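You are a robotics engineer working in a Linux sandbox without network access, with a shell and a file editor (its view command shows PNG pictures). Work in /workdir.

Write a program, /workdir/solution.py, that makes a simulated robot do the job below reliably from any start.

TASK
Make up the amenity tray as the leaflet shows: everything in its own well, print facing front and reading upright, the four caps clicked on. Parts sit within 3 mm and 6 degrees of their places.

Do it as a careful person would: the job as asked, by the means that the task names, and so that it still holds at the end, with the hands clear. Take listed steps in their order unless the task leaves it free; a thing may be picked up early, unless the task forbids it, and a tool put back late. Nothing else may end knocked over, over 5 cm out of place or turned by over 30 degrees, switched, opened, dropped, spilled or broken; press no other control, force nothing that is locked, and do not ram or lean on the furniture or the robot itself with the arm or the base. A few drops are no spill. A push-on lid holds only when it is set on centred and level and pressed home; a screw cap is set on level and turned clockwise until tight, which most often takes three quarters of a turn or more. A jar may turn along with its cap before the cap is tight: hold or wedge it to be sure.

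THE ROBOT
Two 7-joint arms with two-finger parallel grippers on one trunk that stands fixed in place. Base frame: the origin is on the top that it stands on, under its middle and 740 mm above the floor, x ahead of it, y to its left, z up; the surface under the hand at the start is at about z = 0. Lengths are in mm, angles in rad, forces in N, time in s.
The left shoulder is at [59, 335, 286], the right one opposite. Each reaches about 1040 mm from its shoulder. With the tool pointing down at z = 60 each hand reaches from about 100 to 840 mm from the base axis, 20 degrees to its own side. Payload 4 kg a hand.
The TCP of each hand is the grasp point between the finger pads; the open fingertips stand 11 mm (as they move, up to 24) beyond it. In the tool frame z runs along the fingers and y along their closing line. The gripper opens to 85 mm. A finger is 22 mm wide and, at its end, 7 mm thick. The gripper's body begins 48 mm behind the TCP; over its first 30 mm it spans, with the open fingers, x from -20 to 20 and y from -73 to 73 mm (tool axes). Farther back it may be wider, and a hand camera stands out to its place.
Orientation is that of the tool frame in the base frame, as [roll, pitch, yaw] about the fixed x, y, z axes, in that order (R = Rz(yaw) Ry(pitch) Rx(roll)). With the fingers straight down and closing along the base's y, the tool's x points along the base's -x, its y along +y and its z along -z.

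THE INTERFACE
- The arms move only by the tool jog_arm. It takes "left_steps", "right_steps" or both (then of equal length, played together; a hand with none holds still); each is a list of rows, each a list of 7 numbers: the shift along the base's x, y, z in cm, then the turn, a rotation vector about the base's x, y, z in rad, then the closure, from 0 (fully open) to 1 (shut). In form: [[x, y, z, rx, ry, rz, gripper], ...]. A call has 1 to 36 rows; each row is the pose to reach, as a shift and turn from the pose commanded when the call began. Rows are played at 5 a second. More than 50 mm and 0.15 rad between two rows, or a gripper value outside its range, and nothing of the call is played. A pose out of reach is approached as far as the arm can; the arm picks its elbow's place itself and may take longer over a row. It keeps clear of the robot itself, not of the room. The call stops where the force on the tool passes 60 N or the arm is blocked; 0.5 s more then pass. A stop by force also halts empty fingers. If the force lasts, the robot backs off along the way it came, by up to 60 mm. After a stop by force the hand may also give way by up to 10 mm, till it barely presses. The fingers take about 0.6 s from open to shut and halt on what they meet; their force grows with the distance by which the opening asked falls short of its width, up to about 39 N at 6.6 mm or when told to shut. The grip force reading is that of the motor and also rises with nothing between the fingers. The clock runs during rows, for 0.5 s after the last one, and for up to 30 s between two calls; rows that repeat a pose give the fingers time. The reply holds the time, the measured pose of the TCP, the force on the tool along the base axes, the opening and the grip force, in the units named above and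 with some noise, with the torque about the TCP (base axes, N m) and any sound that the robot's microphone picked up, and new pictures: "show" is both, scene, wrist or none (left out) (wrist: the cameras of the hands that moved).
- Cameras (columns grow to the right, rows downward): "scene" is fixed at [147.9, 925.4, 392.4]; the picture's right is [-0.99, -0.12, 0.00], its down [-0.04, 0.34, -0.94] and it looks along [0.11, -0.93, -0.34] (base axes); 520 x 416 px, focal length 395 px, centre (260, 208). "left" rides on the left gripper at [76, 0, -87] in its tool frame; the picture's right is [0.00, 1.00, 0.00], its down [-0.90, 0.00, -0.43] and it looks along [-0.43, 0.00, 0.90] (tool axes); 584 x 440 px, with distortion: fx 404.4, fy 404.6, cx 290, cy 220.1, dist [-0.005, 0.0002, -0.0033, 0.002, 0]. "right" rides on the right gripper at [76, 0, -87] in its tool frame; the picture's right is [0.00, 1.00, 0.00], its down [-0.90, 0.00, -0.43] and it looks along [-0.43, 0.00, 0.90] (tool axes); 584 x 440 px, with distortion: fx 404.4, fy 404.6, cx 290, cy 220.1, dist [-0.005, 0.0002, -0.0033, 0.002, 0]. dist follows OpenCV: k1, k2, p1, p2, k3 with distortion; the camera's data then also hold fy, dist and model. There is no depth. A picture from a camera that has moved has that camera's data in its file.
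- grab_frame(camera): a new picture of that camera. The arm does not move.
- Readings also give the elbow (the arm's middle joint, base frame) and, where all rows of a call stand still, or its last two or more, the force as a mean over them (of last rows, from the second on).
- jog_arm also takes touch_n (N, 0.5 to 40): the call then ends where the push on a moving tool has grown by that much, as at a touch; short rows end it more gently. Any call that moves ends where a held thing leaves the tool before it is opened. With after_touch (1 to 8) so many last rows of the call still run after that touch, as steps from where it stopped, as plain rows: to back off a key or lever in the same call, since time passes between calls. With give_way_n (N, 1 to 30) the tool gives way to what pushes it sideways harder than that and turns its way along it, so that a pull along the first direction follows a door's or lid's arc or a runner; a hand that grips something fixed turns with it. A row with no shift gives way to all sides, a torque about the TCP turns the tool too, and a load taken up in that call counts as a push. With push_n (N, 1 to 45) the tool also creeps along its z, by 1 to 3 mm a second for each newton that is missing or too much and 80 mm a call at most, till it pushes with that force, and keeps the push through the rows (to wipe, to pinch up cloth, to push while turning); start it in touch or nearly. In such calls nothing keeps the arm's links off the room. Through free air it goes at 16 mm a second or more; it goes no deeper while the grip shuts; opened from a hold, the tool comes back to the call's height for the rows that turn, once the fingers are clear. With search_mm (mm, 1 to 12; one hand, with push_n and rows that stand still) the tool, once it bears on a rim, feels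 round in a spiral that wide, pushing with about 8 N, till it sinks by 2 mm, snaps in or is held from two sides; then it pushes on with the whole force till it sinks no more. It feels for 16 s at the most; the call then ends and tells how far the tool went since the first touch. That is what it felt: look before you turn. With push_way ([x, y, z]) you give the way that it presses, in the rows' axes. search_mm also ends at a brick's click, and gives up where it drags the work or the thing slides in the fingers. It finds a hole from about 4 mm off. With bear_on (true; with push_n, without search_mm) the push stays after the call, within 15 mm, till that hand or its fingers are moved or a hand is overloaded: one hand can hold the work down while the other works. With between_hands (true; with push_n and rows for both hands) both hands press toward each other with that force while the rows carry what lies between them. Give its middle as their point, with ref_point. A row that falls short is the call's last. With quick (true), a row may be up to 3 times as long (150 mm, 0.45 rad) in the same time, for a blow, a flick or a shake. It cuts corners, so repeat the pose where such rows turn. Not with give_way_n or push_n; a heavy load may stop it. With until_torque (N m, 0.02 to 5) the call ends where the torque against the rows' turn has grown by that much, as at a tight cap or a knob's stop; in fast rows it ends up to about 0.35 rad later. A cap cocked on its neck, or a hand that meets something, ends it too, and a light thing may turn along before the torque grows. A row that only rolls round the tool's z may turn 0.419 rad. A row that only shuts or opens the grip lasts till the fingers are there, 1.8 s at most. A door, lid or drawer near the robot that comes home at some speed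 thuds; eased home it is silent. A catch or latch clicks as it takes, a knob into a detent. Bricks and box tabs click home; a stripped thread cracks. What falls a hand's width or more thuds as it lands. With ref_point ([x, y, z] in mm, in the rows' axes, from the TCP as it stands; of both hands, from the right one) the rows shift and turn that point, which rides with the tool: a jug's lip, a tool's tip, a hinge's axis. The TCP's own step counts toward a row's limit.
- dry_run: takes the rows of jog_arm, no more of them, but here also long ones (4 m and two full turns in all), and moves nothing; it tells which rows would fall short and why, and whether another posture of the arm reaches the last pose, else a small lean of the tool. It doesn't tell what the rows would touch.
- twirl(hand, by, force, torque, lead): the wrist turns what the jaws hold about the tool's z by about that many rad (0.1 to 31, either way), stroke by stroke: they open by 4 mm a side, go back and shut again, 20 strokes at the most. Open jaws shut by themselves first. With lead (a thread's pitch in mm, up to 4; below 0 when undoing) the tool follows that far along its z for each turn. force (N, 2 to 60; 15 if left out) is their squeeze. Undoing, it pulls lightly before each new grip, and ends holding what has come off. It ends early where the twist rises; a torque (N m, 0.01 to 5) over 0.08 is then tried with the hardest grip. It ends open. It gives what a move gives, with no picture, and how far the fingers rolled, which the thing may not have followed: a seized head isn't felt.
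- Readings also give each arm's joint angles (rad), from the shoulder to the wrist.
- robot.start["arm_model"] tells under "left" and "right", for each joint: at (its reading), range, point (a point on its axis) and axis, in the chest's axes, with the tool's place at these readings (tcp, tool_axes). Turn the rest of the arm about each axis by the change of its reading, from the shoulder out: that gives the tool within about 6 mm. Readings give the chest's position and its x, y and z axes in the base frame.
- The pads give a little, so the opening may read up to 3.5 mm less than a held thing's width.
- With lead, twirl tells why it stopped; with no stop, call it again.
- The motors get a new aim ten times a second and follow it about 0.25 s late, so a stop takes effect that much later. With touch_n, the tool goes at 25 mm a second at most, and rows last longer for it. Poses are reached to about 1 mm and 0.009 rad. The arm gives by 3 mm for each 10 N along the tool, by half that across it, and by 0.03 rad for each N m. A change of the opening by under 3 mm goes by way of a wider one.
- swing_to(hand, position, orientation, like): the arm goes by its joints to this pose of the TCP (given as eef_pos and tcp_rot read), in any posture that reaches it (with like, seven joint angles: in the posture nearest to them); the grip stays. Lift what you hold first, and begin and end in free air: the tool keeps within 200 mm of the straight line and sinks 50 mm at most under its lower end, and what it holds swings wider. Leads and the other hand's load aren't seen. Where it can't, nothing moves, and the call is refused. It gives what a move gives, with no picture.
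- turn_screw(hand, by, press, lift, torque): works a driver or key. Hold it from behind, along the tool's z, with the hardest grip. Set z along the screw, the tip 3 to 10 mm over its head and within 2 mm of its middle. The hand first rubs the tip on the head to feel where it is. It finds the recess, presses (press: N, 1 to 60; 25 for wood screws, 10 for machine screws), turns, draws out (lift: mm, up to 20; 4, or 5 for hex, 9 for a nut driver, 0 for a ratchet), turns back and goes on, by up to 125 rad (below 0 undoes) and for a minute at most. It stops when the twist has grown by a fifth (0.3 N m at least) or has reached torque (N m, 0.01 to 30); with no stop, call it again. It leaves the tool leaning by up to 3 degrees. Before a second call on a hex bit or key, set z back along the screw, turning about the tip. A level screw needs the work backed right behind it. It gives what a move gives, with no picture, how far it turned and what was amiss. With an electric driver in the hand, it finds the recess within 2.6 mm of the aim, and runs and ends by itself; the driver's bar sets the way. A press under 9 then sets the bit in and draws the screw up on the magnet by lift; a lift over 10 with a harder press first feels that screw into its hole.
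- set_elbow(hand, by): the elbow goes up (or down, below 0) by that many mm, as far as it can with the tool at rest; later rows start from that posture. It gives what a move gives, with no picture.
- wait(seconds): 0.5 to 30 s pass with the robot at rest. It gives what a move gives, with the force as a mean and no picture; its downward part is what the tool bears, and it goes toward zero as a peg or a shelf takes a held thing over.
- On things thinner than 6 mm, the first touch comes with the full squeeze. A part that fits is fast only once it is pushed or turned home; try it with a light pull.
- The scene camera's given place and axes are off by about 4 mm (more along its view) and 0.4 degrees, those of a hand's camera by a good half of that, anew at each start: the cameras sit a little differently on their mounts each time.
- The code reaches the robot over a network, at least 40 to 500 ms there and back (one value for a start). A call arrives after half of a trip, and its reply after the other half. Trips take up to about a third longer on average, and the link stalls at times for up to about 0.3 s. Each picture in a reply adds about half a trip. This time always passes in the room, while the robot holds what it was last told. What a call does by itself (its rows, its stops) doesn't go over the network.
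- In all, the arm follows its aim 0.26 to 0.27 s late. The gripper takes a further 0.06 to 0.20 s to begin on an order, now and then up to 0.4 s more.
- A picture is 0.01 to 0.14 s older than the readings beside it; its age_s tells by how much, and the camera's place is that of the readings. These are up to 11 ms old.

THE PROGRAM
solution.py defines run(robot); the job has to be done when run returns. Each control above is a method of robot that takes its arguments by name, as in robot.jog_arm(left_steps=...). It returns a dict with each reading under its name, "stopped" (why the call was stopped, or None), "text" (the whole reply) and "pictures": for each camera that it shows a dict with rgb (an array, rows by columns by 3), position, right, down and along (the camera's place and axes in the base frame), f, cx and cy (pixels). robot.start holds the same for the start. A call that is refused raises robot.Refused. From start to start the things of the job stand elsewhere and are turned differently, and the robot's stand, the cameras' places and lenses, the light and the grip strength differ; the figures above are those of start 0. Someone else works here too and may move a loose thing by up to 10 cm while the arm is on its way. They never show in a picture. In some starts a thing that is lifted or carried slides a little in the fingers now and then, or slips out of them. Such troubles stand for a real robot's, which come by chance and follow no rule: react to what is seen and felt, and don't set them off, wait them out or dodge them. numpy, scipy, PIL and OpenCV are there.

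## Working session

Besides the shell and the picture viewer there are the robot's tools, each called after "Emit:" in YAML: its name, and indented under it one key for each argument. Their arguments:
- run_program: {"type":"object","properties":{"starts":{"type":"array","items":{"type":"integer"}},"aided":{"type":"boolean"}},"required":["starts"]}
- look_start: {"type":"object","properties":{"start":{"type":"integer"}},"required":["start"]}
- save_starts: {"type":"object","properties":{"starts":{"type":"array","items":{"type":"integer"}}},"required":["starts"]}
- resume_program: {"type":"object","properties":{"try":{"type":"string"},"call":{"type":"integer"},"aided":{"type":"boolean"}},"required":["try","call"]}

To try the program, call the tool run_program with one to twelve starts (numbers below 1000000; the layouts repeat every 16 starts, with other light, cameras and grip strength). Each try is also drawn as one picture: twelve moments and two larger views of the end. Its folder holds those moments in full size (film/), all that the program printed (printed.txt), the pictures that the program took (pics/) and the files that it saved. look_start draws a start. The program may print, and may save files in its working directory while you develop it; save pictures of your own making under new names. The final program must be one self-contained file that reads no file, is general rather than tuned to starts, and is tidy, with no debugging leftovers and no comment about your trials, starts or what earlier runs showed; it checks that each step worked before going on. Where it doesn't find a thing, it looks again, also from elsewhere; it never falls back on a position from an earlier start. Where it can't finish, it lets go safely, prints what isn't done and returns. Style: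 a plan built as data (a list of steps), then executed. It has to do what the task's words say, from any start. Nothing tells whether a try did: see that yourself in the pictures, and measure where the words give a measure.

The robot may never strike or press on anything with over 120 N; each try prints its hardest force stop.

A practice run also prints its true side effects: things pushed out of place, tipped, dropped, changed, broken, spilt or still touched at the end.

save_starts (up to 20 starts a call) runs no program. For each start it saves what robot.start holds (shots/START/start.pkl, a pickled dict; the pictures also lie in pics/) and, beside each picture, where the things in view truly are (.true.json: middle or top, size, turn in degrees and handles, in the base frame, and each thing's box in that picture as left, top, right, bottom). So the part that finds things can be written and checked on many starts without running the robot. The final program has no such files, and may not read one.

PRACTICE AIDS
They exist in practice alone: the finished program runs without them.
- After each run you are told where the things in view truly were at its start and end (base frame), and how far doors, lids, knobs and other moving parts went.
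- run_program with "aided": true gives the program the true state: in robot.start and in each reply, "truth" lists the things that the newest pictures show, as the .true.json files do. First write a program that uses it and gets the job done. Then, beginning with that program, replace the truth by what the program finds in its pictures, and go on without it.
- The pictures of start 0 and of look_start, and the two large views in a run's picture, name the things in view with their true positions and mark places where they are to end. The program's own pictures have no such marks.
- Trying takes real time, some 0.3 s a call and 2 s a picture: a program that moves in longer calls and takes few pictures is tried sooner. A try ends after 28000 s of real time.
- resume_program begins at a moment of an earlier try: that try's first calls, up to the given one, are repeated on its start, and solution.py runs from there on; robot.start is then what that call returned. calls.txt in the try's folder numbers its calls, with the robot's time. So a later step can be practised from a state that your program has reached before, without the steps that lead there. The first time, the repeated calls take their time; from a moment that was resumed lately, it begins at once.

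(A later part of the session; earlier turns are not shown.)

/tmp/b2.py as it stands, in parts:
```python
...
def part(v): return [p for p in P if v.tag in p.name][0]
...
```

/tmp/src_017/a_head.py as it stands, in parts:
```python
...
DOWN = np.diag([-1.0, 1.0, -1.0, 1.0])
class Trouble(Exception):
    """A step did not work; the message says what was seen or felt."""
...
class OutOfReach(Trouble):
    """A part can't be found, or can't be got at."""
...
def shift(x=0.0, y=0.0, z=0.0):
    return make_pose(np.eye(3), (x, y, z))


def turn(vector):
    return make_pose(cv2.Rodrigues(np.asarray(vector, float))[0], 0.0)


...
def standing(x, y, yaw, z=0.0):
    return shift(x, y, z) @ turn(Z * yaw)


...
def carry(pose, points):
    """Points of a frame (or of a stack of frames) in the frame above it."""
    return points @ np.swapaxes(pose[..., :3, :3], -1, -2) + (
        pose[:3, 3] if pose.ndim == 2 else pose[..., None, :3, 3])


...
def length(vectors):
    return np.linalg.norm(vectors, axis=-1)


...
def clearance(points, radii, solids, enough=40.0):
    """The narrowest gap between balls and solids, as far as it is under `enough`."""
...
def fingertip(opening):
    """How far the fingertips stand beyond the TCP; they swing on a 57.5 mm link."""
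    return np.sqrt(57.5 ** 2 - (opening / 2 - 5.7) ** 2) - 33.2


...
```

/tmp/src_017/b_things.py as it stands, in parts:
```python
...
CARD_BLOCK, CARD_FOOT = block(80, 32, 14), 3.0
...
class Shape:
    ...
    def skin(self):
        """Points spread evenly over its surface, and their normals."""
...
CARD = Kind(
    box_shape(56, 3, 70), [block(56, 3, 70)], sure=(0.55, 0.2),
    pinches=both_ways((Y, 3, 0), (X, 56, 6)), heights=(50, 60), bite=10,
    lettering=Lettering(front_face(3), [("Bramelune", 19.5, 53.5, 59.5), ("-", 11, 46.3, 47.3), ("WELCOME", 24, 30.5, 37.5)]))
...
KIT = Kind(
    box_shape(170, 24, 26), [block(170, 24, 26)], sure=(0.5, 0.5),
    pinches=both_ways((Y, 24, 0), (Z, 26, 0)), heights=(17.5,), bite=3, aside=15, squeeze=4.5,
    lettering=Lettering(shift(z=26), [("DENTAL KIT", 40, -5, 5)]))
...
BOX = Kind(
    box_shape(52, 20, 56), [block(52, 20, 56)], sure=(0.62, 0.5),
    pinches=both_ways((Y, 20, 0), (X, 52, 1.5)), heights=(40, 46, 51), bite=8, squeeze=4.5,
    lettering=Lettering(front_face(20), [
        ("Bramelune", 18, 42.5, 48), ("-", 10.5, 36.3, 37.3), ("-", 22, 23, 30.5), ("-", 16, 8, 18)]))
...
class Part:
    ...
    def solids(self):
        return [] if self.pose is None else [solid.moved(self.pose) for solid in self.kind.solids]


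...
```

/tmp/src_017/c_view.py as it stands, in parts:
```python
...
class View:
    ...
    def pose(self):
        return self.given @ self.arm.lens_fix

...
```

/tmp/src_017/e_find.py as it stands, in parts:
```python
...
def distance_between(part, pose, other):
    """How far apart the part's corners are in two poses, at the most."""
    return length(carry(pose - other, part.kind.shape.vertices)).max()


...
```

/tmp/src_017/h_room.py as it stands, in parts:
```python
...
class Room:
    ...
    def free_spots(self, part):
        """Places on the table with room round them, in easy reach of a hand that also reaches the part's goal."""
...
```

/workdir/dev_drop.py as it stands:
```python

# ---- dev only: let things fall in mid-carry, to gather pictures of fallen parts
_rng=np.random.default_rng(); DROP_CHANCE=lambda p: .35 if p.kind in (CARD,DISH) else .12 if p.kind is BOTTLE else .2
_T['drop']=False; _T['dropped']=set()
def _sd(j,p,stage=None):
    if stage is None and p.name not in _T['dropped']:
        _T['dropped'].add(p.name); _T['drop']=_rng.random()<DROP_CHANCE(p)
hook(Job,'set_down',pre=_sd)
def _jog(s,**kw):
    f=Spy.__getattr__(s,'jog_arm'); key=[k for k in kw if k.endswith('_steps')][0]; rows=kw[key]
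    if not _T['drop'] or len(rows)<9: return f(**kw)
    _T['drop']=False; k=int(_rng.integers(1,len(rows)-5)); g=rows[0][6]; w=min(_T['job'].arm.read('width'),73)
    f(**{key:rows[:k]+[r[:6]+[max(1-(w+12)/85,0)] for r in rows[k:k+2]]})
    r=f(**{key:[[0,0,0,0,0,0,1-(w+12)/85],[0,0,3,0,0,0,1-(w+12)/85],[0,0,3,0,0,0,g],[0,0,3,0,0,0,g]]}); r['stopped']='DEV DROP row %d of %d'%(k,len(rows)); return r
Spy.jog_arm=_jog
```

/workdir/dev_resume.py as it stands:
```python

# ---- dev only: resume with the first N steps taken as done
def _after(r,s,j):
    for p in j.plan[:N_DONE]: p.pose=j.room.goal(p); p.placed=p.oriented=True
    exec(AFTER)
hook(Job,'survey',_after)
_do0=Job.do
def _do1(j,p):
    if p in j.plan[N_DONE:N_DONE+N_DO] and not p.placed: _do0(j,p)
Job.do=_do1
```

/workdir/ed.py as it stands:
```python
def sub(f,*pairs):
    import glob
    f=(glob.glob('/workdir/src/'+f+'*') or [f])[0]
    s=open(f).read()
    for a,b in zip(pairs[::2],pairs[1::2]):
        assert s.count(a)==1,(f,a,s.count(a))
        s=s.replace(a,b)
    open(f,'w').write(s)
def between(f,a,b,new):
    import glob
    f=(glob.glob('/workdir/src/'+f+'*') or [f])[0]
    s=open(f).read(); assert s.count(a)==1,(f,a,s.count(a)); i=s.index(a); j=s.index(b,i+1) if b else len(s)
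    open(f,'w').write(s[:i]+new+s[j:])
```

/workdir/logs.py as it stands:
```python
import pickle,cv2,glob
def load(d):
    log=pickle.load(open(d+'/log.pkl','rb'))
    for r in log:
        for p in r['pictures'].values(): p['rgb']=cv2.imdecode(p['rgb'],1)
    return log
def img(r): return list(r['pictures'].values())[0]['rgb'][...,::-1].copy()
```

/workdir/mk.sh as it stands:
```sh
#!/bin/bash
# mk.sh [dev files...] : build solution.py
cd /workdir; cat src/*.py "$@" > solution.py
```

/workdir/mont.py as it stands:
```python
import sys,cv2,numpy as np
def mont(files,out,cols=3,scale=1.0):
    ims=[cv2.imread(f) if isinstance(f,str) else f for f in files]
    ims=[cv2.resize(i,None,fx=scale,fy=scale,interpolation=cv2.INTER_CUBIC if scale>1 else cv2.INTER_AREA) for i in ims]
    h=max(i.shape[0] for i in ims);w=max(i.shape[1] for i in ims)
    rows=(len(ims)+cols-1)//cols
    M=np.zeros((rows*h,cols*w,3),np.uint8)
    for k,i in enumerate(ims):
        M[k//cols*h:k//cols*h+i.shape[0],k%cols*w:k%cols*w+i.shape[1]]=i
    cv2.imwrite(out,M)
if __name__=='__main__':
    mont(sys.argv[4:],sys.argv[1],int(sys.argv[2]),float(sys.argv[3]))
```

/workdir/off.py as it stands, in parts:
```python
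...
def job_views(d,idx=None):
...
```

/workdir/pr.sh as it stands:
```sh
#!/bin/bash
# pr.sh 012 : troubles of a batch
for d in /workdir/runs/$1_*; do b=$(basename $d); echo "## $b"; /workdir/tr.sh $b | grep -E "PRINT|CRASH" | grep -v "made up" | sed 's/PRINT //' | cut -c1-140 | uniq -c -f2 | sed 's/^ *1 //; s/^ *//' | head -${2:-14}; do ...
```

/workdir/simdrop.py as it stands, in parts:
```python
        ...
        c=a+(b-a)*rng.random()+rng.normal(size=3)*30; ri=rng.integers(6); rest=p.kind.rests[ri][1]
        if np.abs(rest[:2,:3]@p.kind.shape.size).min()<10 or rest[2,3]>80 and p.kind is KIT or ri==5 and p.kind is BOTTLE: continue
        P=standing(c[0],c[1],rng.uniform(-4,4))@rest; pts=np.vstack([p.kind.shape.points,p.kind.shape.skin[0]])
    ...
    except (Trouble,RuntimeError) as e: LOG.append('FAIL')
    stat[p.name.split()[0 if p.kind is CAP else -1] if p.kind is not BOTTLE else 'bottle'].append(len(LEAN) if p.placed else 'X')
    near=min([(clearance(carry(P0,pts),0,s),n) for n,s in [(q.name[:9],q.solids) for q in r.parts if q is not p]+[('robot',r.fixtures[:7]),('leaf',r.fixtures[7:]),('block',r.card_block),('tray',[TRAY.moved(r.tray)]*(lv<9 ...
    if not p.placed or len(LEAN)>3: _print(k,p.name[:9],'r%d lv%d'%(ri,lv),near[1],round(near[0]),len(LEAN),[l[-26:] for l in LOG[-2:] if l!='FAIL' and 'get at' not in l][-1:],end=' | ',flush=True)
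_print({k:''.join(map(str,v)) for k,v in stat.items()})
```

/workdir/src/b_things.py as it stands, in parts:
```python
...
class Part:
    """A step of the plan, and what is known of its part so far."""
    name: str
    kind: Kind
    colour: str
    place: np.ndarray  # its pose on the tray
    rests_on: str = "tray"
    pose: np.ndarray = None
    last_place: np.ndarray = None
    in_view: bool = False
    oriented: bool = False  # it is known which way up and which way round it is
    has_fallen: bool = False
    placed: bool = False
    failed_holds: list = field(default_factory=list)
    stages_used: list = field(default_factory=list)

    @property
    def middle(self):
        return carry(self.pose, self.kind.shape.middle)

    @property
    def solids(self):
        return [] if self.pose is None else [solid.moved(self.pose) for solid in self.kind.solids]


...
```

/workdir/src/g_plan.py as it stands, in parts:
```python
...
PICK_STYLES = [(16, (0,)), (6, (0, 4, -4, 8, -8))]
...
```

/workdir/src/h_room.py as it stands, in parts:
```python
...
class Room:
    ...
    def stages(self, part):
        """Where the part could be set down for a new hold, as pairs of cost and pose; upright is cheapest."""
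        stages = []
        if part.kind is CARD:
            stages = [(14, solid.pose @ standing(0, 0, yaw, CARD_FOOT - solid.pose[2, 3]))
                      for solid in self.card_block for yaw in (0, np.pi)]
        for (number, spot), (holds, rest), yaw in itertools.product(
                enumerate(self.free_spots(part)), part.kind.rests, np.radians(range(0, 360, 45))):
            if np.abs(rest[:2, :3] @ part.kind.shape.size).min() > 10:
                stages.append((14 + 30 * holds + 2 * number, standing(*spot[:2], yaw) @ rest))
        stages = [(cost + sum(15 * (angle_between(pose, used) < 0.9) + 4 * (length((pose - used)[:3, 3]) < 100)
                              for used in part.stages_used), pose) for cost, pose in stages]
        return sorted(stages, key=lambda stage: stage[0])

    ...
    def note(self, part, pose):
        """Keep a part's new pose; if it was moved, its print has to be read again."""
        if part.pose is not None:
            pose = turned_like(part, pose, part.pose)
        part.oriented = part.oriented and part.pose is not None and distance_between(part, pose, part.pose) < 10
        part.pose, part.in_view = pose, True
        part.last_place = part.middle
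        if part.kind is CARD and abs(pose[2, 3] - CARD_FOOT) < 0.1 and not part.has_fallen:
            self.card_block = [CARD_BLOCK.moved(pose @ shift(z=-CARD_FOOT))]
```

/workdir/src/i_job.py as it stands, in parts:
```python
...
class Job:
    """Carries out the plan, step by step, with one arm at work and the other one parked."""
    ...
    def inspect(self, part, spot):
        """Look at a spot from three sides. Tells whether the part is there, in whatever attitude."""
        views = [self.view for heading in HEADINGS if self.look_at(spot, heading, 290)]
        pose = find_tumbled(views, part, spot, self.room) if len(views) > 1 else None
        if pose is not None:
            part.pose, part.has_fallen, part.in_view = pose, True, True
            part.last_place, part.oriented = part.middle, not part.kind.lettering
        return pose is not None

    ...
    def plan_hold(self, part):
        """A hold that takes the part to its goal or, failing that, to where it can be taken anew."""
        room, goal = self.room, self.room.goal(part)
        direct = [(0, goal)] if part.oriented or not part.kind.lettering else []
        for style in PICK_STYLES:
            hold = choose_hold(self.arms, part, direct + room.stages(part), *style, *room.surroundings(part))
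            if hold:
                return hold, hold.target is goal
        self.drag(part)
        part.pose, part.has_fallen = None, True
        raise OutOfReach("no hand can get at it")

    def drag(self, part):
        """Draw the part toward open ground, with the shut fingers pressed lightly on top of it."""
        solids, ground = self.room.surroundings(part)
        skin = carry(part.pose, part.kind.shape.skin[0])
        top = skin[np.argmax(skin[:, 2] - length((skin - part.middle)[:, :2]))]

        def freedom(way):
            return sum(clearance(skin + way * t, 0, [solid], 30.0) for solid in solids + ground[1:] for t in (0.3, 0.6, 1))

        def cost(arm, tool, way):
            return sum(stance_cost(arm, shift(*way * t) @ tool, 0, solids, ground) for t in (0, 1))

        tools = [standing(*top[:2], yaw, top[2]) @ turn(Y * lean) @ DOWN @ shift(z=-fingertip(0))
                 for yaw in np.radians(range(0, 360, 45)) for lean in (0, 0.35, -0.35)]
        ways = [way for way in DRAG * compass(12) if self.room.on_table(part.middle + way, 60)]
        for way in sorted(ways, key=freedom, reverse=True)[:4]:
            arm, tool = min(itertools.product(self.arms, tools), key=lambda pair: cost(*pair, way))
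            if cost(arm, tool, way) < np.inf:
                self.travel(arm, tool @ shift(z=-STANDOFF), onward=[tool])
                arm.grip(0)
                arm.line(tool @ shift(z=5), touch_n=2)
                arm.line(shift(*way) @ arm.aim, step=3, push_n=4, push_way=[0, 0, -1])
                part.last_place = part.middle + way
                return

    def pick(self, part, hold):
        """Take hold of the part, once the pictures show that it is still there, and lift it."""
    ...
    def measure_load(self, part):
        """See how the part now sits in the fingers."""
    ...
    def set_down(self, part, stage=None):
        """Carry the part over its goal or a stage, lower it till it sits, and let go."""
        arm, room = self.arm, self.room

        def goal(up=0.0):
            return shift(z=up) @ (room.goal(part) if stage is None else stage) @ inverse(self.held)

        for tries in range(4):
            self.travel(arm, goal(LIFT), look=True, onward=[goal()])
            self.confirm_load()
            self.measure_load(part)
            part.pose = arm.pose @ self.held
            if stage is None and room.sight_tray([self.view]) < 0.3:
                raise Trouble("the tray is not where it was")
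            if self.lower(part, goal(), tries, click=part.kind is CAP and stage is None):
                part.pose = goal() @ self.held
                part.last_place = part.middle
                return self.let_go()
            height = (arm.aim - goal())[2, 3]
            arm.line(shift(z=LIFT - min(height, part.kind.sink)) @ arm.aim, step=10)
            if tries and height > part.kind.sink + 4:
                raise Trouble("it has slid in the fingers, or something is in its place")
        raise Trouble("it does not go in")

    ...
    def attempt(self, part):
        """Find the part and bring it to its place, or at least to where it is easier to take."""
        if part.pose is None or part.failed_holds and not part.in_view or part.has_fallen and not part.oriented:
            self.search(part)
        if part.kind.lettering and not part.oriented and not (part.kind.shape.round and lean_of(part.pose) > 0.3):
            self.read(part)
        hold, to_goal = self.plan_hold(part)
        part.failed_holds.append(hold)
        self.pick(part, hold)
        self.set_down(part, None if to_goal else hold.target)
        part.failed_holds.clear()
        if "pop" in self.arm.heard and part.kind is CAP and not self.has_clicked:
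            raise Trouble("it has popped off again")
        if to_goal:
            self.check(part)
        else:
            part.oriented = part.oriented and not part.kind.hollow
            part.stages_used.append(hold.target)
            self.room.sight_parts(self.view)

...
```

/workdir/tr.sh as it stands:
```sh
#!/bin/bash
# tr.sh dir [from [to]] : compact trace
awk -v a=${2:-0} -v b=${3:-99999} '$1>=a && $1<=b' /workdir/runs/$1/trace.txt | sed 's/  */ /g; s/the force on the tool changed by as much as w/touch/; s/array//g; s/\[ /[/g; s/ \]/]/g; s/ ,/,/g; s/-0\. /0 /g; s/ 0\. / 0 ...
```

```bash
cd /workdir && cat > t1.py <<'E'
from off import *
import sys
idx=list(map(int,sys.argv[2:])); vs=job_views('runs/'+sys.argv[1],idx)
ims=[cv2.putText(img(vs[i].r).copy(),str(i),(5,20),0,.7,(0,255,255),2) for i in idx]
ims+=[ims[0]*0]*(-len(ims)%3)
cv2.imwrite('v/a.png',cv2.resize(np.vstack([np.hstack(ims[i:i+3]) for i in range(0,len(ims),3)]),None,fx=.8,fy=.8,interpolation=cv2.INTER_AREA))
E
mv t1.py show.py; OMP_NUM_THREADS=1 python show.py 018_start34 21 24 27 47 52 53
```

```text
(no output)
```

View /workdir/v/a.png

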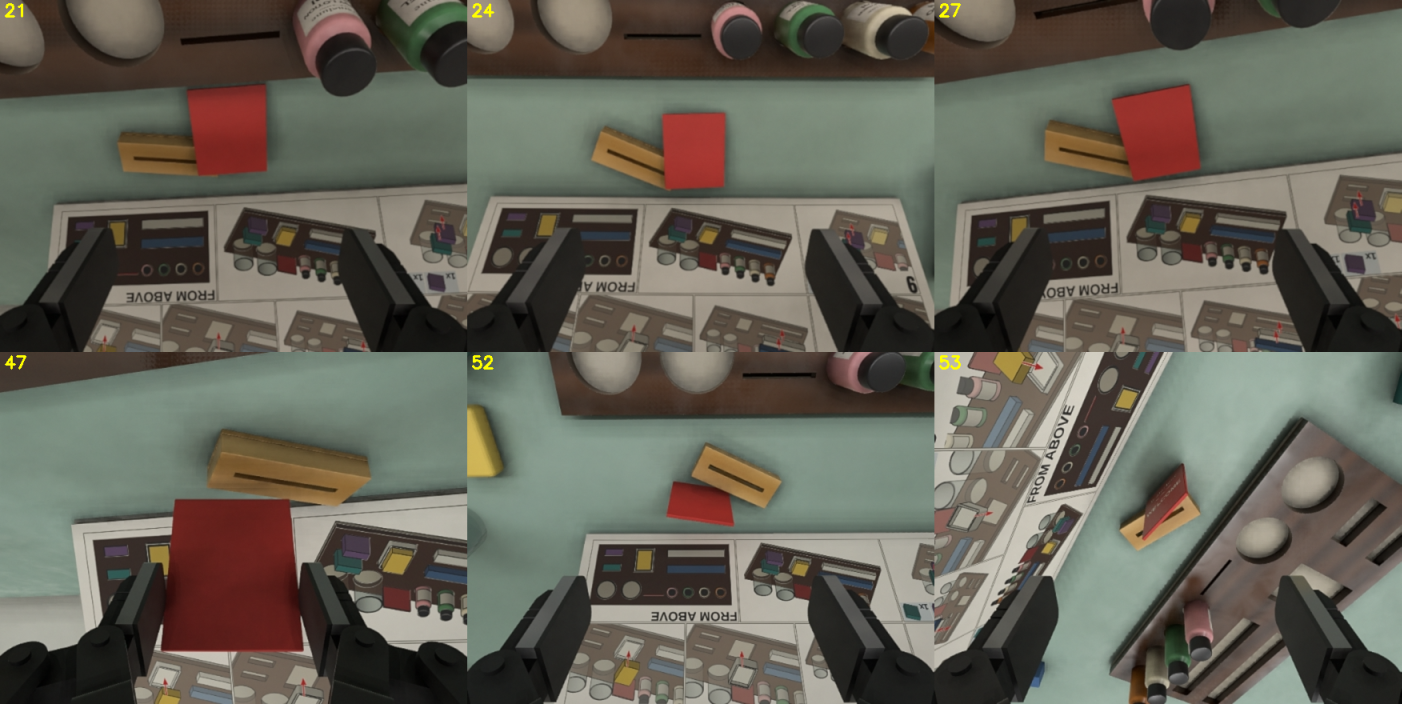

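```bash
cd /workdir && cat > e.py <<'E'
from ed import *
sub('h_room',
'''        stages = []
        if part.kind is CARD:
            stages = [(14, solid.pose @ standing(0, 0, yaw, CARD_FOOT - solid.pose[2, 3]))
                      for solid in self.card_block for yaw in (0, np.pi)]
        for (number, spot), (holds, rest), yaw in itertools.product(
                enumerate(self.free_spots(part)), part.kind.rests, np.radians(range(0, 360, 45))):
            if np.abs(rest[:2, :3] @ part.kind.shape.size).min() > 10:
                stages.append((14 + 30 * holds + 2 * number, standing(*spot[:2], yaw) @ rest))
''','''        stages = [(14 + 30 * holds + 2 * number, standing(*spot[:2], yaw) @ rest)
                  for number, spot in enumerate(self.free_spots(part))
                  for holds, rest in part.kind.rests for yaw in np.radians(range(0, 360, 45))]
''',
'''        part.oriented = part.oriented and part.pose is not None and distance_between(part, pose, part.pose) < 10
''','''        if part.pose is None or distance_between(part, pose, part.pose) > 10:
            part.oriented = part.inspected = False
''')
sub('b_things',
'''    oriented: bool = False  # it is known which way up and which way round it is
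    has_fallen: bool = False
''','''    oriented: bool = False  # it is known which way its print faces and reads
    has_fallen: bool = False
    inspected: bool = False  # it is known how it has come to lie
''')
sub('i_job',
'''            part.pose, part.has_fallen, part.in_view = pose, True, True
            part.last_place, part.oriented = part.middle, not part.kind.lettering
''','''            part.has_fallen = part.inspected = part.in_view = True
            part.pose, part.oriented = pose, False
            part.last_place = part.middle
''',
'part.has_fallen and not part.oriented:','part.has_fallen and not part.inspected:',
'part.oriented = part.oriented and not part.kind.hollow','part.inspected = not part.kind.hollow',
'''            self.measure_load(part)
''','''            if stage is None or part.kind is not CARD:  # the hold itself tells best how to balance the card on its edge
                self.measure_load(part)
''',
'''        skin = carry(part.pose, part.kind.shape.skin[0])
        top = skin[np.argmax(skin[:, 2] - length((skin - part.middle)[:, :2]))]
''','''        skin, upward = carry(part.pose, part.kind.shape.skin[0]), part.kind.shape.skin[1] @ part.pose[2, :3]
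        tops = sorted(skin[upward > upward.max() - 0.03], key=lambda top: top[2] + 0.15 * length(top - part.middle))
''',
'''        tools = [standing(*top[:2], yaw, top[2]) @ turn(Y * lean) @ DOWN @ shift(z=-fingertip(0))
                 for yaw in np.radians(range(0, 360, 45)) for lean in (0, 0.35, -0.35)]
''','''        tools = [turn(Z * yaw) @ turn(Y * lean) @ DOWN @ shift(z=-fingertip(0))
                 for yaw in np.radians(range(0, 360, 45)) for lean in (0, 0.35, -0.35)]
''',
'''        for way in sorted(ways, key=freedom, reverse=True)[:4]:
            arm, tool = min(itertools.product(self.arms, tools), key=lambda pair: cost(*pair, way))
''','''        for way, top in itertools.product(sorted(ways, key=freedom, reverse=True)[:4], tops[:24:4]):
            arm, tool = min(itertools.product(self.arms, shift(*top) @ tools), key=lambda pair: cost(*pair, way))
''')
E
python e.py
sed -i "s/if np.abs(rest\[:2,:3\]@p.kind.shape.size).min()<10 or/if np.abs(rest[:2,:3]@p.kind.shape.size).min()<10 or/" simdrop.py
(OMP_NUM_THREADS=1 python simdrop.py 1 200 8 > /tmp/o1 2>&1 & OMP_NUM_THREADS=1 python simdrop.py 2 200 > /tmp/o2 2>&1; wait); cat /tmp/o1 /tmp/o2
```

```text
8 welcome c r1 lv18 body loti 8 0 [] | 15 welcome c r1 lv0 tray 1 0 [] | 26 welcome c r1 lv0 tray 0 0 [] | 4 welcome c r1 lv18 body loti 6 0 [] | 14 welcome c r1 lv18 body loti 12 0 [] | 12 welcome c r1 lv18 body loti 17 0 [] | 26 welcome c r1 lv0 tray 4 0 [] | 13 welcome c r2 lv0 tray 2 0 [] | 4 welcome c r1 lv18 body loti 3 0 [] | {'card': '2232222222322222321X32322322232221223222222XX2222221221X22122222222212X222213221212223X21122222X2332322222X232323232X22222'}
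15 white den r2 lv0 robot 33 16 [' have no clear way with it'] | 4 body loti r4 lv18 condition 2 4 ['1.] right leans 40 50 (0s)'] | 4 blue dent r0 lv0 white den 9 0 [] | 2 cap of th r3 lv6 tray 0 0 [] | 7 cap of th r4 lv0 tray 0 0 [] | 3 soap dish r4 lv0 shower ca 0 0 [] | 9 soap dish r1 lv18 right gla 13 0 [] | 9 white den r1 lv18 shampoo 0 0 [] | 1 body loti r2 lv0 tray 3 0 [] | 3 blue dent r1 lv0 leaf 11 0 [] | {'cap': '1111X111X12211', 'box': '131222231221', 'kit': 'X13X2121223121323X2X1', 'glass': '1211112', 'bottle': '34212232122121X3', 'dish': '11XX2221', 'soap': '111', 'card': '22222221222222'}
```

```bash
cd /workdir && cat > e.py <<'E'
from ed import *
sub('i_job',
'''        for style in PICK_STYLES:
''','''        for style in PICK_STYLES if len(part.failed_holds) < 5 else ():
''',
'''        self.drag(part)
        part.pose, part.has_fallen = None, True
        raise OutOfReach("no hand can get at it")
''','''        part.failed_holds.clear()
        was_moved = self.drag(part)
        part.pose, part.has_fallen = None, True
        raise Trouble("it was drawn aside for a hold") if was_moved else OutOfReach("no hand can get at it")
''',
'''pressed lightly on top of it."""''','''pressed lightly on top of it, if a hand can."""''',
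'''                part.last_place = part.middle + way
                return
''','''                part.last_place = part.middle + way
                return True
        return False
''')
E
python e.py
cat >> sim.py <<'E'
_dg=Job.drag
def _drag(j,p):
    P=p.pose; m=p.middle; j.arm.robot.hw=0; ok=_dg(j,p); r=j.room
    if ok:
        way=p.last_place-m; pts=np.vstack([p.kind.shape.points,p.kind.shape.skin[0]]); c0=min(clearance(carry(shift(z=.2)@P,pts),0,r.solids(p)),0)
        for t in range(20):
            if clearance(carry(shift(*way/20+Z*.2)@P,pts),0,r.solids(p))<c0-.01: break
            P=shift(*way/20)@P
        LOG.append('dragged %d'%t); p.next=P
    return ok
Job.drag=_drag
def _search(j,p):
    if p.pose is None: p.pose,p.next=getattr(p,'next',None),None
    if p.pose is None: raise RuntimeError('lost')
    p.inspected=True; p.oriented=False
Job.search=_search
E
sed -i "s/if not p.placed or len(LEAN)>3: _print(/if not p.placed or len(LEAN)>4: _print([l[8:] for l in LOG if 'dragged' in l][:4],/; s/append(len(LEAN) if p.placed else 'X')/append('d'*sum('dragged' in l for l in LOG)+str(len(LEAN)) if p.placed else 'X')/" simdrop.py
(OMP_NUM_THREADS=1 python simdrop.py 1 300 > /tmp/o1 2>&1 & OMP_NUM_THREADS=1 python simdrop.py 2 300 > /tmp/o2 2>&1; wait); cat /tmp/o1 /tmp/o2
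```

```text
{'glass': '211211111122211112112221', 'box': '231333323311323121211211', 'card': '212222323233', 'soap': 'd12121221', 'kit': '2322313221222221', 'bottle': '1221221111132212', 'cap': '1212122d1211121111122d122222112', 'dish': '12223113122'}
['19'] 15 white den r2 lv0 robot 33 8 ['0.] right leans 40 49 (1s)'] | ['19', '19', '19', '19'] 2 cap of th r3 lv6 tray 0 0 ['was drawn aside for a hold'] | {'cap': '1111X111d1122111121112', 'box': '1312222312212111313', 'kit': 'd813d12121223121323d22d31321321113', 'glass': '1211112111122221111', 'bottle': '34212232122121d232222', 'dish': '11d1d1222122', 'soap': '11132132', 'card': '222222212222222232d22'}
```

```bash
cd /workdir && cat > dev_only.py <<'E'

# ---- dev only: a few steps of the plan
_do0=Job.do
def _do1(j,p):
    if p.name in ONLY: _do0(j,p)
Job.do=_do1
E
cat > /tmp/cfg.py <<'E'
ONLY=['body lotion','cap of the body lotion','welcome card','white dental kit','shower cap box']
DROP_CHANCE=lambda p: 1 if p.kind in (CARD,KIT,BOX) else 0
E
./mk.sh dev_common.py dev_job.py dev_drop.py dev_only.py /tmp/cfg.py; python -c "import solution"
```

```text
(no output)
```

Emit:
run_program:
  starts: [40,41,42,43,44,45,46,47]
  aided: true

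```text
start 40: the program ran to its end; ended at 2947 s after 1089 calls; force stops 0; side effects: none; picture: runs/019_start40/film.png
truly, at the start (base frame, mm): amenity tray middle [337.0, -76.0, 9.0], turned -93.0 degrees; little shampoo bottle middle [481.0, 19.0, 36.0], turned -126.0 degrees; little conditioner bottle middle [497.0, 269.0, 36.0], turned -146.0 degrees; little bath gel bottle middle [372.0, 227.0, 36.0], turned 80.0 degrees; little body lotion bottle middle [482.0, 88.0, 36.0], turned 58.0 degrees; tooth glass middle [532.0, -303.0, 43.0], turned -176.0 degrees; blue dental kit middle [566.0, 313.0, 13.0], turned 90.0 degrees; white dental kit middle [145.0, 136.0, 13.0], turned 87.0 degrees; shower cap box middle [92.0, -237.0, 28.0], turned 118.0 degrees; cotton pads box middle [210.0, -371.0, 28.0], turned -130.0 degrees; china soap dish middle [367.0, -384.0, 13.0], turned 66.0 degrees; yellow soap middle [324.0, -555.0, 11.0], turned 32.0 degrees; welcome card middle [499.0, -203.0, 38.0], turned -91.0 degrees; little black cap middle [201.0, 207.0, 8.0], turned -122.0 degrees; little black cap middle [239.0, 284.0, 8.0], turned -14.0 degrees; little black cap middle [274.0, 394.0, 8.0], turned 108.0 degrees
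truly, at the end (base frame, mm): amenity tray middle [337.0, -76.0, 9.0], turned -93.0 degrees; little shampoo bottle middle [481.0, 19.0, 36.0], turned -126.0 degrees; little conditioner bottle middle [497.0, 269.0, 36.0], turned -146.0 degrees; little bath gel bottle middle [372.0, 227.0, 36.0], turned 80.0 degrees; little body lotion bottle middle [395.0, -47.0, 42.0], turned -89.0 degrees; tooth glass middle [532.0, -303.0, 43.0], turned -176.0 degrees; tooth glass middle [78.0, -486.0, 43.0], turned 14.0 degrees; blue dental kit middle [566.0, 313.0, 13.0], turned 90.0 degrees; white dental kit middle [278.0, 28.0, 19.0], turned -93.0 degrees; shower cap box middle [310.0, -226.0, 34.0], turned -93.0 degrees; cotton pads box middle [210.0, -371.0, 28.0], turned -130.0 degrees; china soap dish middle [367.0, -384.0, 13.0], turned 66.0 degrees; yellow soap middle [324.0, -555.0, 11.0], turned 32.0 degrees; welcome card middle [496.0, -202.0, 38.0], turned -91.0 degrees; little black cap middle [395.0, -47.0, 75.0], turned -81.0 degrees; little black cap middle [239.0, 284.0, 8.0], turned -14.0 degrees

start 41: the program ran to its end; ended at 952 s after 446 calls; force stops 0; side effects: none; picture: runs/019_start41/film.png
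truly, at the start (base frame, mm): amenity tray middle [276.0, -83.0, 9.0], turned -100.0 degrees; little shampoo bottle middle [501.0, -17.0, 36.0], turned -96.0 degrees; little conditioner bottle middle [368.0, 189.0, 36.0], turned 178.0 degrees; little bath gel bottle middle [209.0, 307.0, 36.0], turned 10.0 degrees; little body lotion bottle middle [357.0, 405.0, 36.0], turned 48.0 degrees; tooth glass middle [434.0, -373.0, 43.0], turned 126.0 degrees; tooth glass middle [574.0, -351.0, 43.0], turned 41.0 degrees; blue dental kit middle [597.0, 277.0, 13.0], turned 121.0 degrees; white dental kit middle [495.0, 104.0, 13.0], turned -92.0 degrees; shower cap box middle [470.0, -598.0, 28.0], turned 39.0 degrees; cotton pads box middle [301.0, -452.0, 28.0], turned 44.0 degrees; china soap dish middle [199.0, -377.0, 13.0], turned 158.0 degrees; welcome card middle [446.0, -165.0, 38.0], turned -99.0 degrees; little black cap middle [404.0, 341.0, 8.0], turned 104.0 degrees; little black cap middle [277.0, 301.0, 8.0], turned 82.0 degrees; little black cap middle [399.0, 283.0, 8.0], turned 75.0 degrees
truly, at the end (base frame, mm): amenity tray middle [276.0, -83.0, 9.0], turned -100.0 degrees; little shampoo bottle middle [501.0, -17.0, 36.0], turned -96.0 degrees; little bath gel bottle middle [209.0, 307.0, 36.0], turned 10.0 degrees; little body lotion bottle middle [340.0, -62.0, 42.0], turned -100.0 degrees; tooth glass middle [434.0, -373.0, 43.0], turned 126.0 degrees; tooth glass middle [574.0, -351.0, 43.0], turned 41.0 degrees; blue dental kit middle [597.0, 277.0, 13.0], turned 121.0 degrees; white dental kit middle [231.0, 27.0, 19.0], turned -100.0 degrees; shower cap box middle [232.0, -228.0, 34.0], turned -100.0 degrees; cotton pads box middle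 [301.0, -452.0, 28.0], turned 44.0 degrees; china soap dish middle [199.0, -377.0, 13.0], turned 158.0 degrees; yellow soap middle [226.0, -542.0, 11.0], turned -161.0 degrees; welcome card middle [338.0, -113.0, 41.0], turned -100.0 degrees; little black cap middle [404.0, 341.0, 8.0], turned 104.0 degrees; little black cap middle [340.0, -62.0, 75.0], turned -108.0 degrees; little black cap middle [399.0, 283.0, 8.0], turned 75.0 degrees

start 42: the simulator could not run this start; take another

start 43: the program ran to its end; ended at 680 s after 339 calls; force stops 0; side effects: none; picture: runs/019_start43/film.png
truly, at the start (base frame, mm): amenity tray middle [247.0, -159.0, 9.0], turned -89.0 degrees; little shampoo bottle middle [128.0, 218.0, 36.0], turned -37.0 degrees; little conditioner bottle middle [388.0, -43.0, 36.0], turned -47.0 degrees; little bath gel bottle middle [455.0, -34.0, 36.0], turned 39.0 degrees; little body lotion bottle middle [352.0, 332.0, 36.0], turned -161.0 degrees; tooth glass middle [294.0, -618.0, 43.0], turned -155.0 degrees; tooth glass middle [377.0, -421.0, 43.0], turned 78.0 degrees; blue dental kit middle [557.0, 253.0, 13.0], turned 126.0 degrees; white dental kit middle [378.0, 161.0, 13.0], turned -77.0 degrees; shower cap box middle [180.0, -495.0, 28.0], turned -147.0 degrees; cotton pads box middle [479.0, -588.0, 28.0], turned 135.0 degrees; china soap dish middle [266.0, -496.0, 13.0], turned -101.0 degrees; yellow soap middle [566.0, -475.0, 11.0], turned -62.0 degrees; welcome card middle [412.0, -271.0, 38.0], turned -80.0 degrees; little black cap middle [124.0, 128.0, 8.0], turned 65.0 degrees; little black cap middle [221.0, 187.0, 8.0], turned 57.0 degrees
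truly, at the end (base frame, mm): amenity tray middle [247.0, -159.0, 9.0], turned -89.0 degrees; little shampoo bottle middle [128.0, 218.0, 36.0], turned -37.0 degrees; little conditioner bottle middle [388.0, -43.0, 36.0], turned -47.0 degrees; little bath gel bottle middle [455.0, -34.0, 36.0], turned 39.0 degrees; little body lotion bottle middle [305.0, -127.0, 42.0], turned -90.0 degrees; tooth glass middle [294.0, -618.0, 43.0], turned -155.0 degrees; tooth glass middle [377.0, -421.0, 43.0], turned 78.0 degrees; blue dental kit middle [557.0, 253.0, 13.0], turned 126.0 degrees; white dental kit middle [182.0, -59.0, 19.0], turned -89.0 degrees; shower cap box middle [231.0, -309.0, 34.0], turned -89.0 degrees; cotton pads box middle [479.0, -588.0, 28.0], turned 135.0 degrees; china soap dish middle [266.0, -496.0, 13.0], turned -101.0 degrees; yellow soap middle [566.0, -475.0, 11.0], turned -62.0 degrees; welcome card middle [314.0, -178.0, 41.0], turned -89.0 degrees; little black cap middle [305.0, -127.0, 75.0], turned 66.0 degrees; little black cap middle [221.0, 187.0, 8.0], turned 57.0 degrees

start 44: the program ran to its end; ended at 844 s after 347 calls; force stops 0; side effects: none; picture: runs/019_start44/film.png
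truly, at the start (base frame, mm): amenity tray middle [347.0, 130.0, 9.0], turned -91.0 degrees; little shampoo bottle middle [270.0, 468.0, 36.0], turned 70.0 degrees; little conditioner bottle middle [57.0, 511.0, 36.0], turned -137.0 degrees; little bath gel bottle middle [119.0, 494.0, 36.0], turned 94.0 degrees; little body lotion bottle middle [343.0, 433.0, 36.0], turned -153.0 degrees; tooth glass middle [604.0, -230.0, 43.0], turned -17.0 degrees; tooth glass middle [195.0, -91.0, 43.0], turned 32.0 degrees; blue dental kit middle [546.0, 544.0, 13.0], turned -42.0 degrees; white dental kit middle [429.0, 458.0, 13.0], turned -102.0 degrees; shower cap box middle [466.0, -180.0, 28.0], turned 110.0 degrees; cotton pads box middle [316.0, -151.0, 28.0], turned -86.0 degrees; china soap dish middle [549.0, -67.0, 13.0], turned 88.0 degrees; welcome card middle [489.0, 56.0, 38.0], turned -88.0 degrees; little black cap middle [213.0, 463.0, 8.0], turned 61.0 degrees; little black cap middle [263.0, 563.0, 8.0], turned 112.0 degrees; little black cap middle [174.0, 601.0, 8.0], turned 108.0 degrees
truly, at the end (base frame, mm): amenity tray middle [348.0, 130.0, 9.0], turned -91.0 degrees; little shampoo bottle middle [270.0, 468.0, 36.0], turned 70.0 degrees; little conditioner bottle middle [57.0, 511.0, 36.0], turned -137.0 degrees; little bath gel bottle middle [119.0, 494.0, 36.0], turned 94.0 degrees; little body lotion bottle middle [405.0, 162.0, 42.0], turned -91.0 degrees; tooth glass middle [604.0, -230.0, 43.0], turned -17.0 degrees; tooth glass middle [195.0, -91.0, 43.0], turned 32.0 degrees; blue dental kit middle [546.0, 544.0, 13.0], turned -42.0 degrees; white dental kit middle [285.0, 230.0, 19.0], turned -91.0 degrees; shower cap box middle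 [328.0, -19.0, 34.0], turned -91.0 degrees; cotton pads box middle [316.0, -151.0, 28.0], turned -86.0 degrees; china soap dish middle [549.0, -67.0, 13.0], turned 88.0 degrees; welcome card middle [469.0, 19.0, 13.0], turned 1.0 degrees; little black cap middle [405.0, 162.0, 75.0], turned -105.0 degrees; little black cap middle [263.0, 563.0, 8.0], turned 112.0 degrees; little black cap middle [174.0, 601.0, 8.0], turned 108.0 degrees

start 45: the program ran to its end; ended at 901 s after 410 calls; force stops 0; side effects: none; picture: runs/019_start45/film.png
truly, at the start (base frame, mm): amenity tray middle [321.0, 53.0, 9.0], turned -89.0 degrees; little shampoo bottle middle [447.0, 338.0, 36.0], turned 86.0 degrees; little conditioner bottle middle [160.0, 107.0, 36.0], turned 119.0 degrees; little bath gel bottle middle [167.0, 540.0, 36.0], turned -143.0 degrees; little body lotion bottle middle [392.0, 428.0, 36.0], turned 140.0 degrees; tooth glass middle [422.0, -320.0, 43.0], turned -99.0 degrees; blue dental kit middle [480.0, 153.0, 13.0], turned -106.0 degrees; white dental kit middle [219.0, 310.0, 13.0], turned -168.0 degrees; shower cap box middle [325.0, -274.0, 28.0], turned -113.0 degrees; cotton pads box middle [511.0, -243.0, 28.0], turned -66.0 degrees; china soap dish middle [100.0, -167.0, 13.0], turned 73.0 degrees; welcome card middle [504.0, -30.0, 38.0], turned -70.0 degrees; little black cap middle [365.0, 373.0, 8.0], turned 60.0 degrees; little black cap middle [422.0, 481.0, 8.0], turned 98.0 degrees; little black cap middle [185.0, 437.0, 8.0], turned 83.0 degrees; little black cap middle [474.0, 524.0, 8.0], turned -111.0 degrees
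truly, at the end (base frame, mm): amenity tray middle [321.0, 53.0, 9.0], turned -89.0 degrees; little shampoo bottle middle [447.0, 338.0, 36.0], turned 86.0 degrees; little conditioner bottle middle [160.0, 107.0, 36.0], turned 119.0 degrees; little bath gel bottle middle [167.0, 540.0, 36.0], turned -143.0 degrees; little body lotion bottle middle [379.0, 86.0, 42.0], turned -87.0 degrees; tooth glass middle [422.0, -320.0, 43.0], turned -99.0 degrees; tooth glass middle [350.0, -432.0, 43.0], turned -57.0 degrees; blue dental kit middle [480.0, 153.0, 13.0], turned -106.0 degrees; white dental kit middle [255.0, 151.0, 19.0], turned -89.0 degrees; shower cap box middle [306.0, -98.0, 34.0], turned -89.0 degrees; cotton pads box middle [511.0, -243.0, 28.0], turned -66.0 degrees; yellow soap middle [234.0, -340.0, 11.0], turned -13.0 degrees; welcome card middle [387.0, 34.0, 41.0], turned -89.0 degrees; little black cap middle [365.0, 373.0, 8.0], turned 60.0 degrees; little black cap middle [422.0, 481.0, 8.0], turned 98.0 degrees; little black cap middle [379.0, 86.0, 75.0], turned -111.0 degrees

start 46: the program ran to its end; ended at 3996 s after 1182 calls; force stops 0; side effects: none; picture: runs/019_start46/film.png
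truly, at the start (base frame, mm): amenity tray middle [351.0, -82.0, 9.0], turned -85.0 degrees; little shampoo bottle middle [131.0, 141.0, 36.0], turned -174.0 degrees; little conditioner bottle middle [424.0, 189.0, 36.0], turned -90.0 degrees; little bath gel bottle middle [171.0, -192.0, 36.0], turned 96.0 degrees; little body lotion bottle middle [187.0, 238.0, 36.0], turned 24.0 degrees; tooth glass middle [57.0, -461.0, 43.0], turned -78.0 degrees; tooth glass middle [617.0, -367.0, 43.0], turned -13.0 degrees; blue dental kit middle [180.0, 433.0, 13.0], turned 161.0 degrees; white dental kit middle [504.0, 124.0, 13.0], turned 90.0 degrees; shower cap box middle [272.0, -381.0, 28.0], turned 12.0 degrees; cotton pads box middle [420.0, -412.0, 28.0], turned -132.0 degrees; china soap dish middle [178.0, -331.0, 13.0], turned -85.0 degrees; yellow soap middle [545.0, -495.0, 11.0], turned -94.0 degrees; welcome card middle [511.0, -191.0, 38.0], turned -86.0 degrees; little black cap middle [383.0, 278.0, 8.0], turned -158.0 degrees; little black cap middle [279.0, 198.0, 8.0], turned 67.0 degrees
truly, at the end (base frame, mm): amenity tray middle [351.0, -82.0, 9.0], turned -85.0 degrees; little shampoo bottle middle [131.0, 141.0, 36.0], turned -174.0 degrees; little conditioner bottle middle [424.0, 189.0, 36.0], turned -90.0 degrees; little bath gel bottle middle [171.0, -192.0, 36.0], turned 96.0 degrees; little body lotion bottle middle [405.0, -45.0, 42.0], turned -86.0 degrees; tooth glass middle [57.0, -461.0, 43.0], turned -78.0 degrees; tooth glass middle [617.0, -367.0, 43.0], turned -13.0 degrees; blue dental kit middle [180.0, 433.0, 13.0], turned 161.0 degrees; white dental kit middle [477.0, 439.0, 85.0], turned -75.0 degrees; shower cap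 box middle [345.0, -234.0, 34.0], turned -85.0 degrees; cotton pads box middle [420.0, -412.0, 28.0], turned -132.0 degrees; china soap dish middle [178.0, -331.0, 13.0], turned -85.0 degrees; yellow soap middle [545.0, -495.0, 11.0], turned -94.0 degrees; welcome card middle [419.0, -96.0, 41.0], turned -85.0 degrees; little black cap middle [383.0, 278.0, 8.0], turned -158.0 degrees; little black cap middle [279.0, 198.0, 8.0], turned 67.0 degrees

start 47: the program ran to its end; ended at 1065 s after 457 calls; force stops 0; side effects: none; picture: runs/019_start47/film.png
truly, at the start (base frame, mm): amenity tray middle [260.0, -202.0, 9.0], turned -90.0 degrees; little shampoo bottle middle [423.0, 78.0, 36.0], turned -71.0 degrees; little conditioner bottle middle [446.0, -222.0, 36.0], turned -165.0 degrees; little bath gel bottle middle [416.0, 320.0, 36.0], turned -148.0 degrees; little body lotion bottle middle [227.0, 364.0, 36.0], turned -48.0 degrees; tooth glass middle [413.0, -461.0, 43.0], turned -35.0 degrees; tooth glass middle [201.0, -493.0, 43.0], turned 115.0 degrees; blue dental kit middle [299.0, 82.0, 13.0], turned -158.0 degrees; white dental kit middle [31.0, 152.0, 13.0], turned 98.0 degrees; shower cap box middle [121.0, -542.0, 28.0], turned -46.0 degrees; cotton pads box middle [546.0, -461.0, 28.0], turned 132.0 degrees; china soap dish middle [404.0, -650.0, 13.0], turned -179.0 degrees; yellow soap middle [315.0, -699.0, 11.0], turned 168.0 degrees; welcome card middle [434.0, -344.0, 38.0], turned -100.0 degrees; little black cap middle [176.0, 139.0, 8.0], turned 88.0 degrees; little black cap middle [405.0, 170.0, 8.0], turned 76.0 degrees
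truly, at the end (base frame, mm): amenity tray middle [260.0, -202.0, 9.0], turned -90.0 degrees; little shampoo bottle middle [423.0, 78.0, 36.0], turned -71.0 degrees; little conditioner bottle middle [446.0, -222.0, 36.0], turned -165.0 degrees; little bath gel bottle middle [416.0, 320.0, 36.0], turned -148.0 degrees; little body lotion bottle middle [318.0, -171.0, 42.0], turned -91.0 degrees; tooth glass middle [201.0, -493.0, 43.0], turned 115.0 degrees; blue dental kit middle [299.0, 82.0, 13.0], turned -158.0 degrees; white dental kit middle [197.0, -102.0, 19.0], turned -91.0 degrees; shower cap box middle [241.0, -353.0, 34.0], turned -90.0 degrees; cotton pads box middle [546.0, -461.0, 28.0], turned 132.0 degrees; china soap dish middle [404.0, -650.0, 13.0], turned -179.0 degrees; yellow soap middle [315.0, -699.0, 11.0], turned 168.0 degrees; welcome card middle [458.0, -350.0, 13.0], turned -92.0 degrees; little black cap middle [318.0, -171.0, 75.0], turned 87.0 degrees; little black cap middle [405.0, 170.0, 8.0], turned 76.0 degrees; little black cap middle [137.0, 186.0, 8.0], turned 93.0 degrees
```

```bash
cd /workdir; ./pr.sh 019 12 | grep -v "Not done" | cut -c1-100
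```

```text
## 019_start40
109 31 welcome card: DEV DROP row 1 of 11
3  160 51 welcome card: it is nowhere to be seen
265 92 white dental kit: DEV DROP row 11 of 24
7  332 115 white dental kit: it is no longer where it was
543 200 white dental kit: it was drawn aside for a hold
4  584 214 white dental kit: it is no longer where it was
736 272 shower cap box: DEV DROP row 7 of 30
792 292 shower cap box: it is nowhere to be seen
813 297 shower cap box: it was drawn aside for a hold
866 317 shower cap box: it is nowhere to be seen
886 323 shower cap box: the fingers did not get to it
891 325 shower cap box: it is no longer where it was
## 019_start41
116 31 welcome card: DEV DROP row 1 of 10
173 47 welcome card: the fingers closed to 0.0 mm
3  182 50 welcome card: it is not between the fingers
206 58 welcome card: it is no longer where it was
222 63 welcome card: it was drawn aside for a hold
313 85 white dental kit: DEV DROP row 1 of 13
363 99 shower cap box: DEV DROP row 15 of 28
## 019_start42
16  58 20 body lotion: it is no longer where it was
104 38 welcome card: DEV DROP row 5 of 11
123 46 welcome card: the fingers closed to 44.3 mm
135 50 welcome card: the fingers closed to 44.6 mm
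146 54 welcome card: the fingers closed to 44.4 mm
157 58 welcome card: the fingers closed to 44.1 mm
167 60 welcome card: it was drawn aside for a hold
187 68 welcome card: the fingers closed to 44.5 mm
2  200 72 welcome card: the fingers closed to 44.3 mm
225 80 welcome card: the fingers closed to 44.4 mm
237 84 welcome card: the fingers closed to 44.1 mm
247 86 welcome card: it was drawn aside for a hold
## 019_start43
81 28 body lotion: its print is not to the front
138 40 welcome card: DEV DROP row 2 of 10
237 62 white dental kit: DEV DROP row 6 of 14
285 75 shower cap box: DEV DROP row 11 of 17
## 019_start44
124 34 welcome card: DEV DROP row 2 of 10
147 42 welcome card: the fingers closed to 44.6 mm
161 46 welcome card: the fingers closed to 44.8 mm
170 49 welcome card: it is no longer where it was
2  182 54 welcome card: no hand can get at it
210 62 white dental kit: DEV DROP row 3 of 13
267 76 shower cap box: DEV DROP row 1 of 27
3  318 94 welcome card: no hand can get at it
## 019_start45
112 31 welcome card: DEV DROP row 2 of 10
200 52 white dental kit: the fingers did not get to it
205 54 white dental kit: it is no longer where it was
227 58 white dental kit: DEV DROP row 7 of 25
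335 83 shower cap box: DEV DROP row 4 of 11
## 019_start46
79 26 body lotion: its print is not to the front
133 38 welcome card: DEV DROP row 3 of 10
209 57 white dental kit: DEV DROP row 7 of 24
14  272 79 white dental kit: it is no longer where it was
671 214 shower cap box: DEV DROP row 10 of 22
16  738 237 white dental kit: it is no longer where it was
## 019_start47
119 31 welcome card: DEV DROP row 1 of 11
3  133 37 welcome card: no hand can get at it
186 57 white dental kit: the fingers did not get to it
191 59 white dental kit: it is no longer where it was
203 62 white dental kit: DEV DROP row 4 of 31
268 75 shower cap box: DEV DROP row 11 of 26
2  290 81 shower cap box: it was drawn aside for a hold
3  404 111 welcome card: no hand can get at it
```

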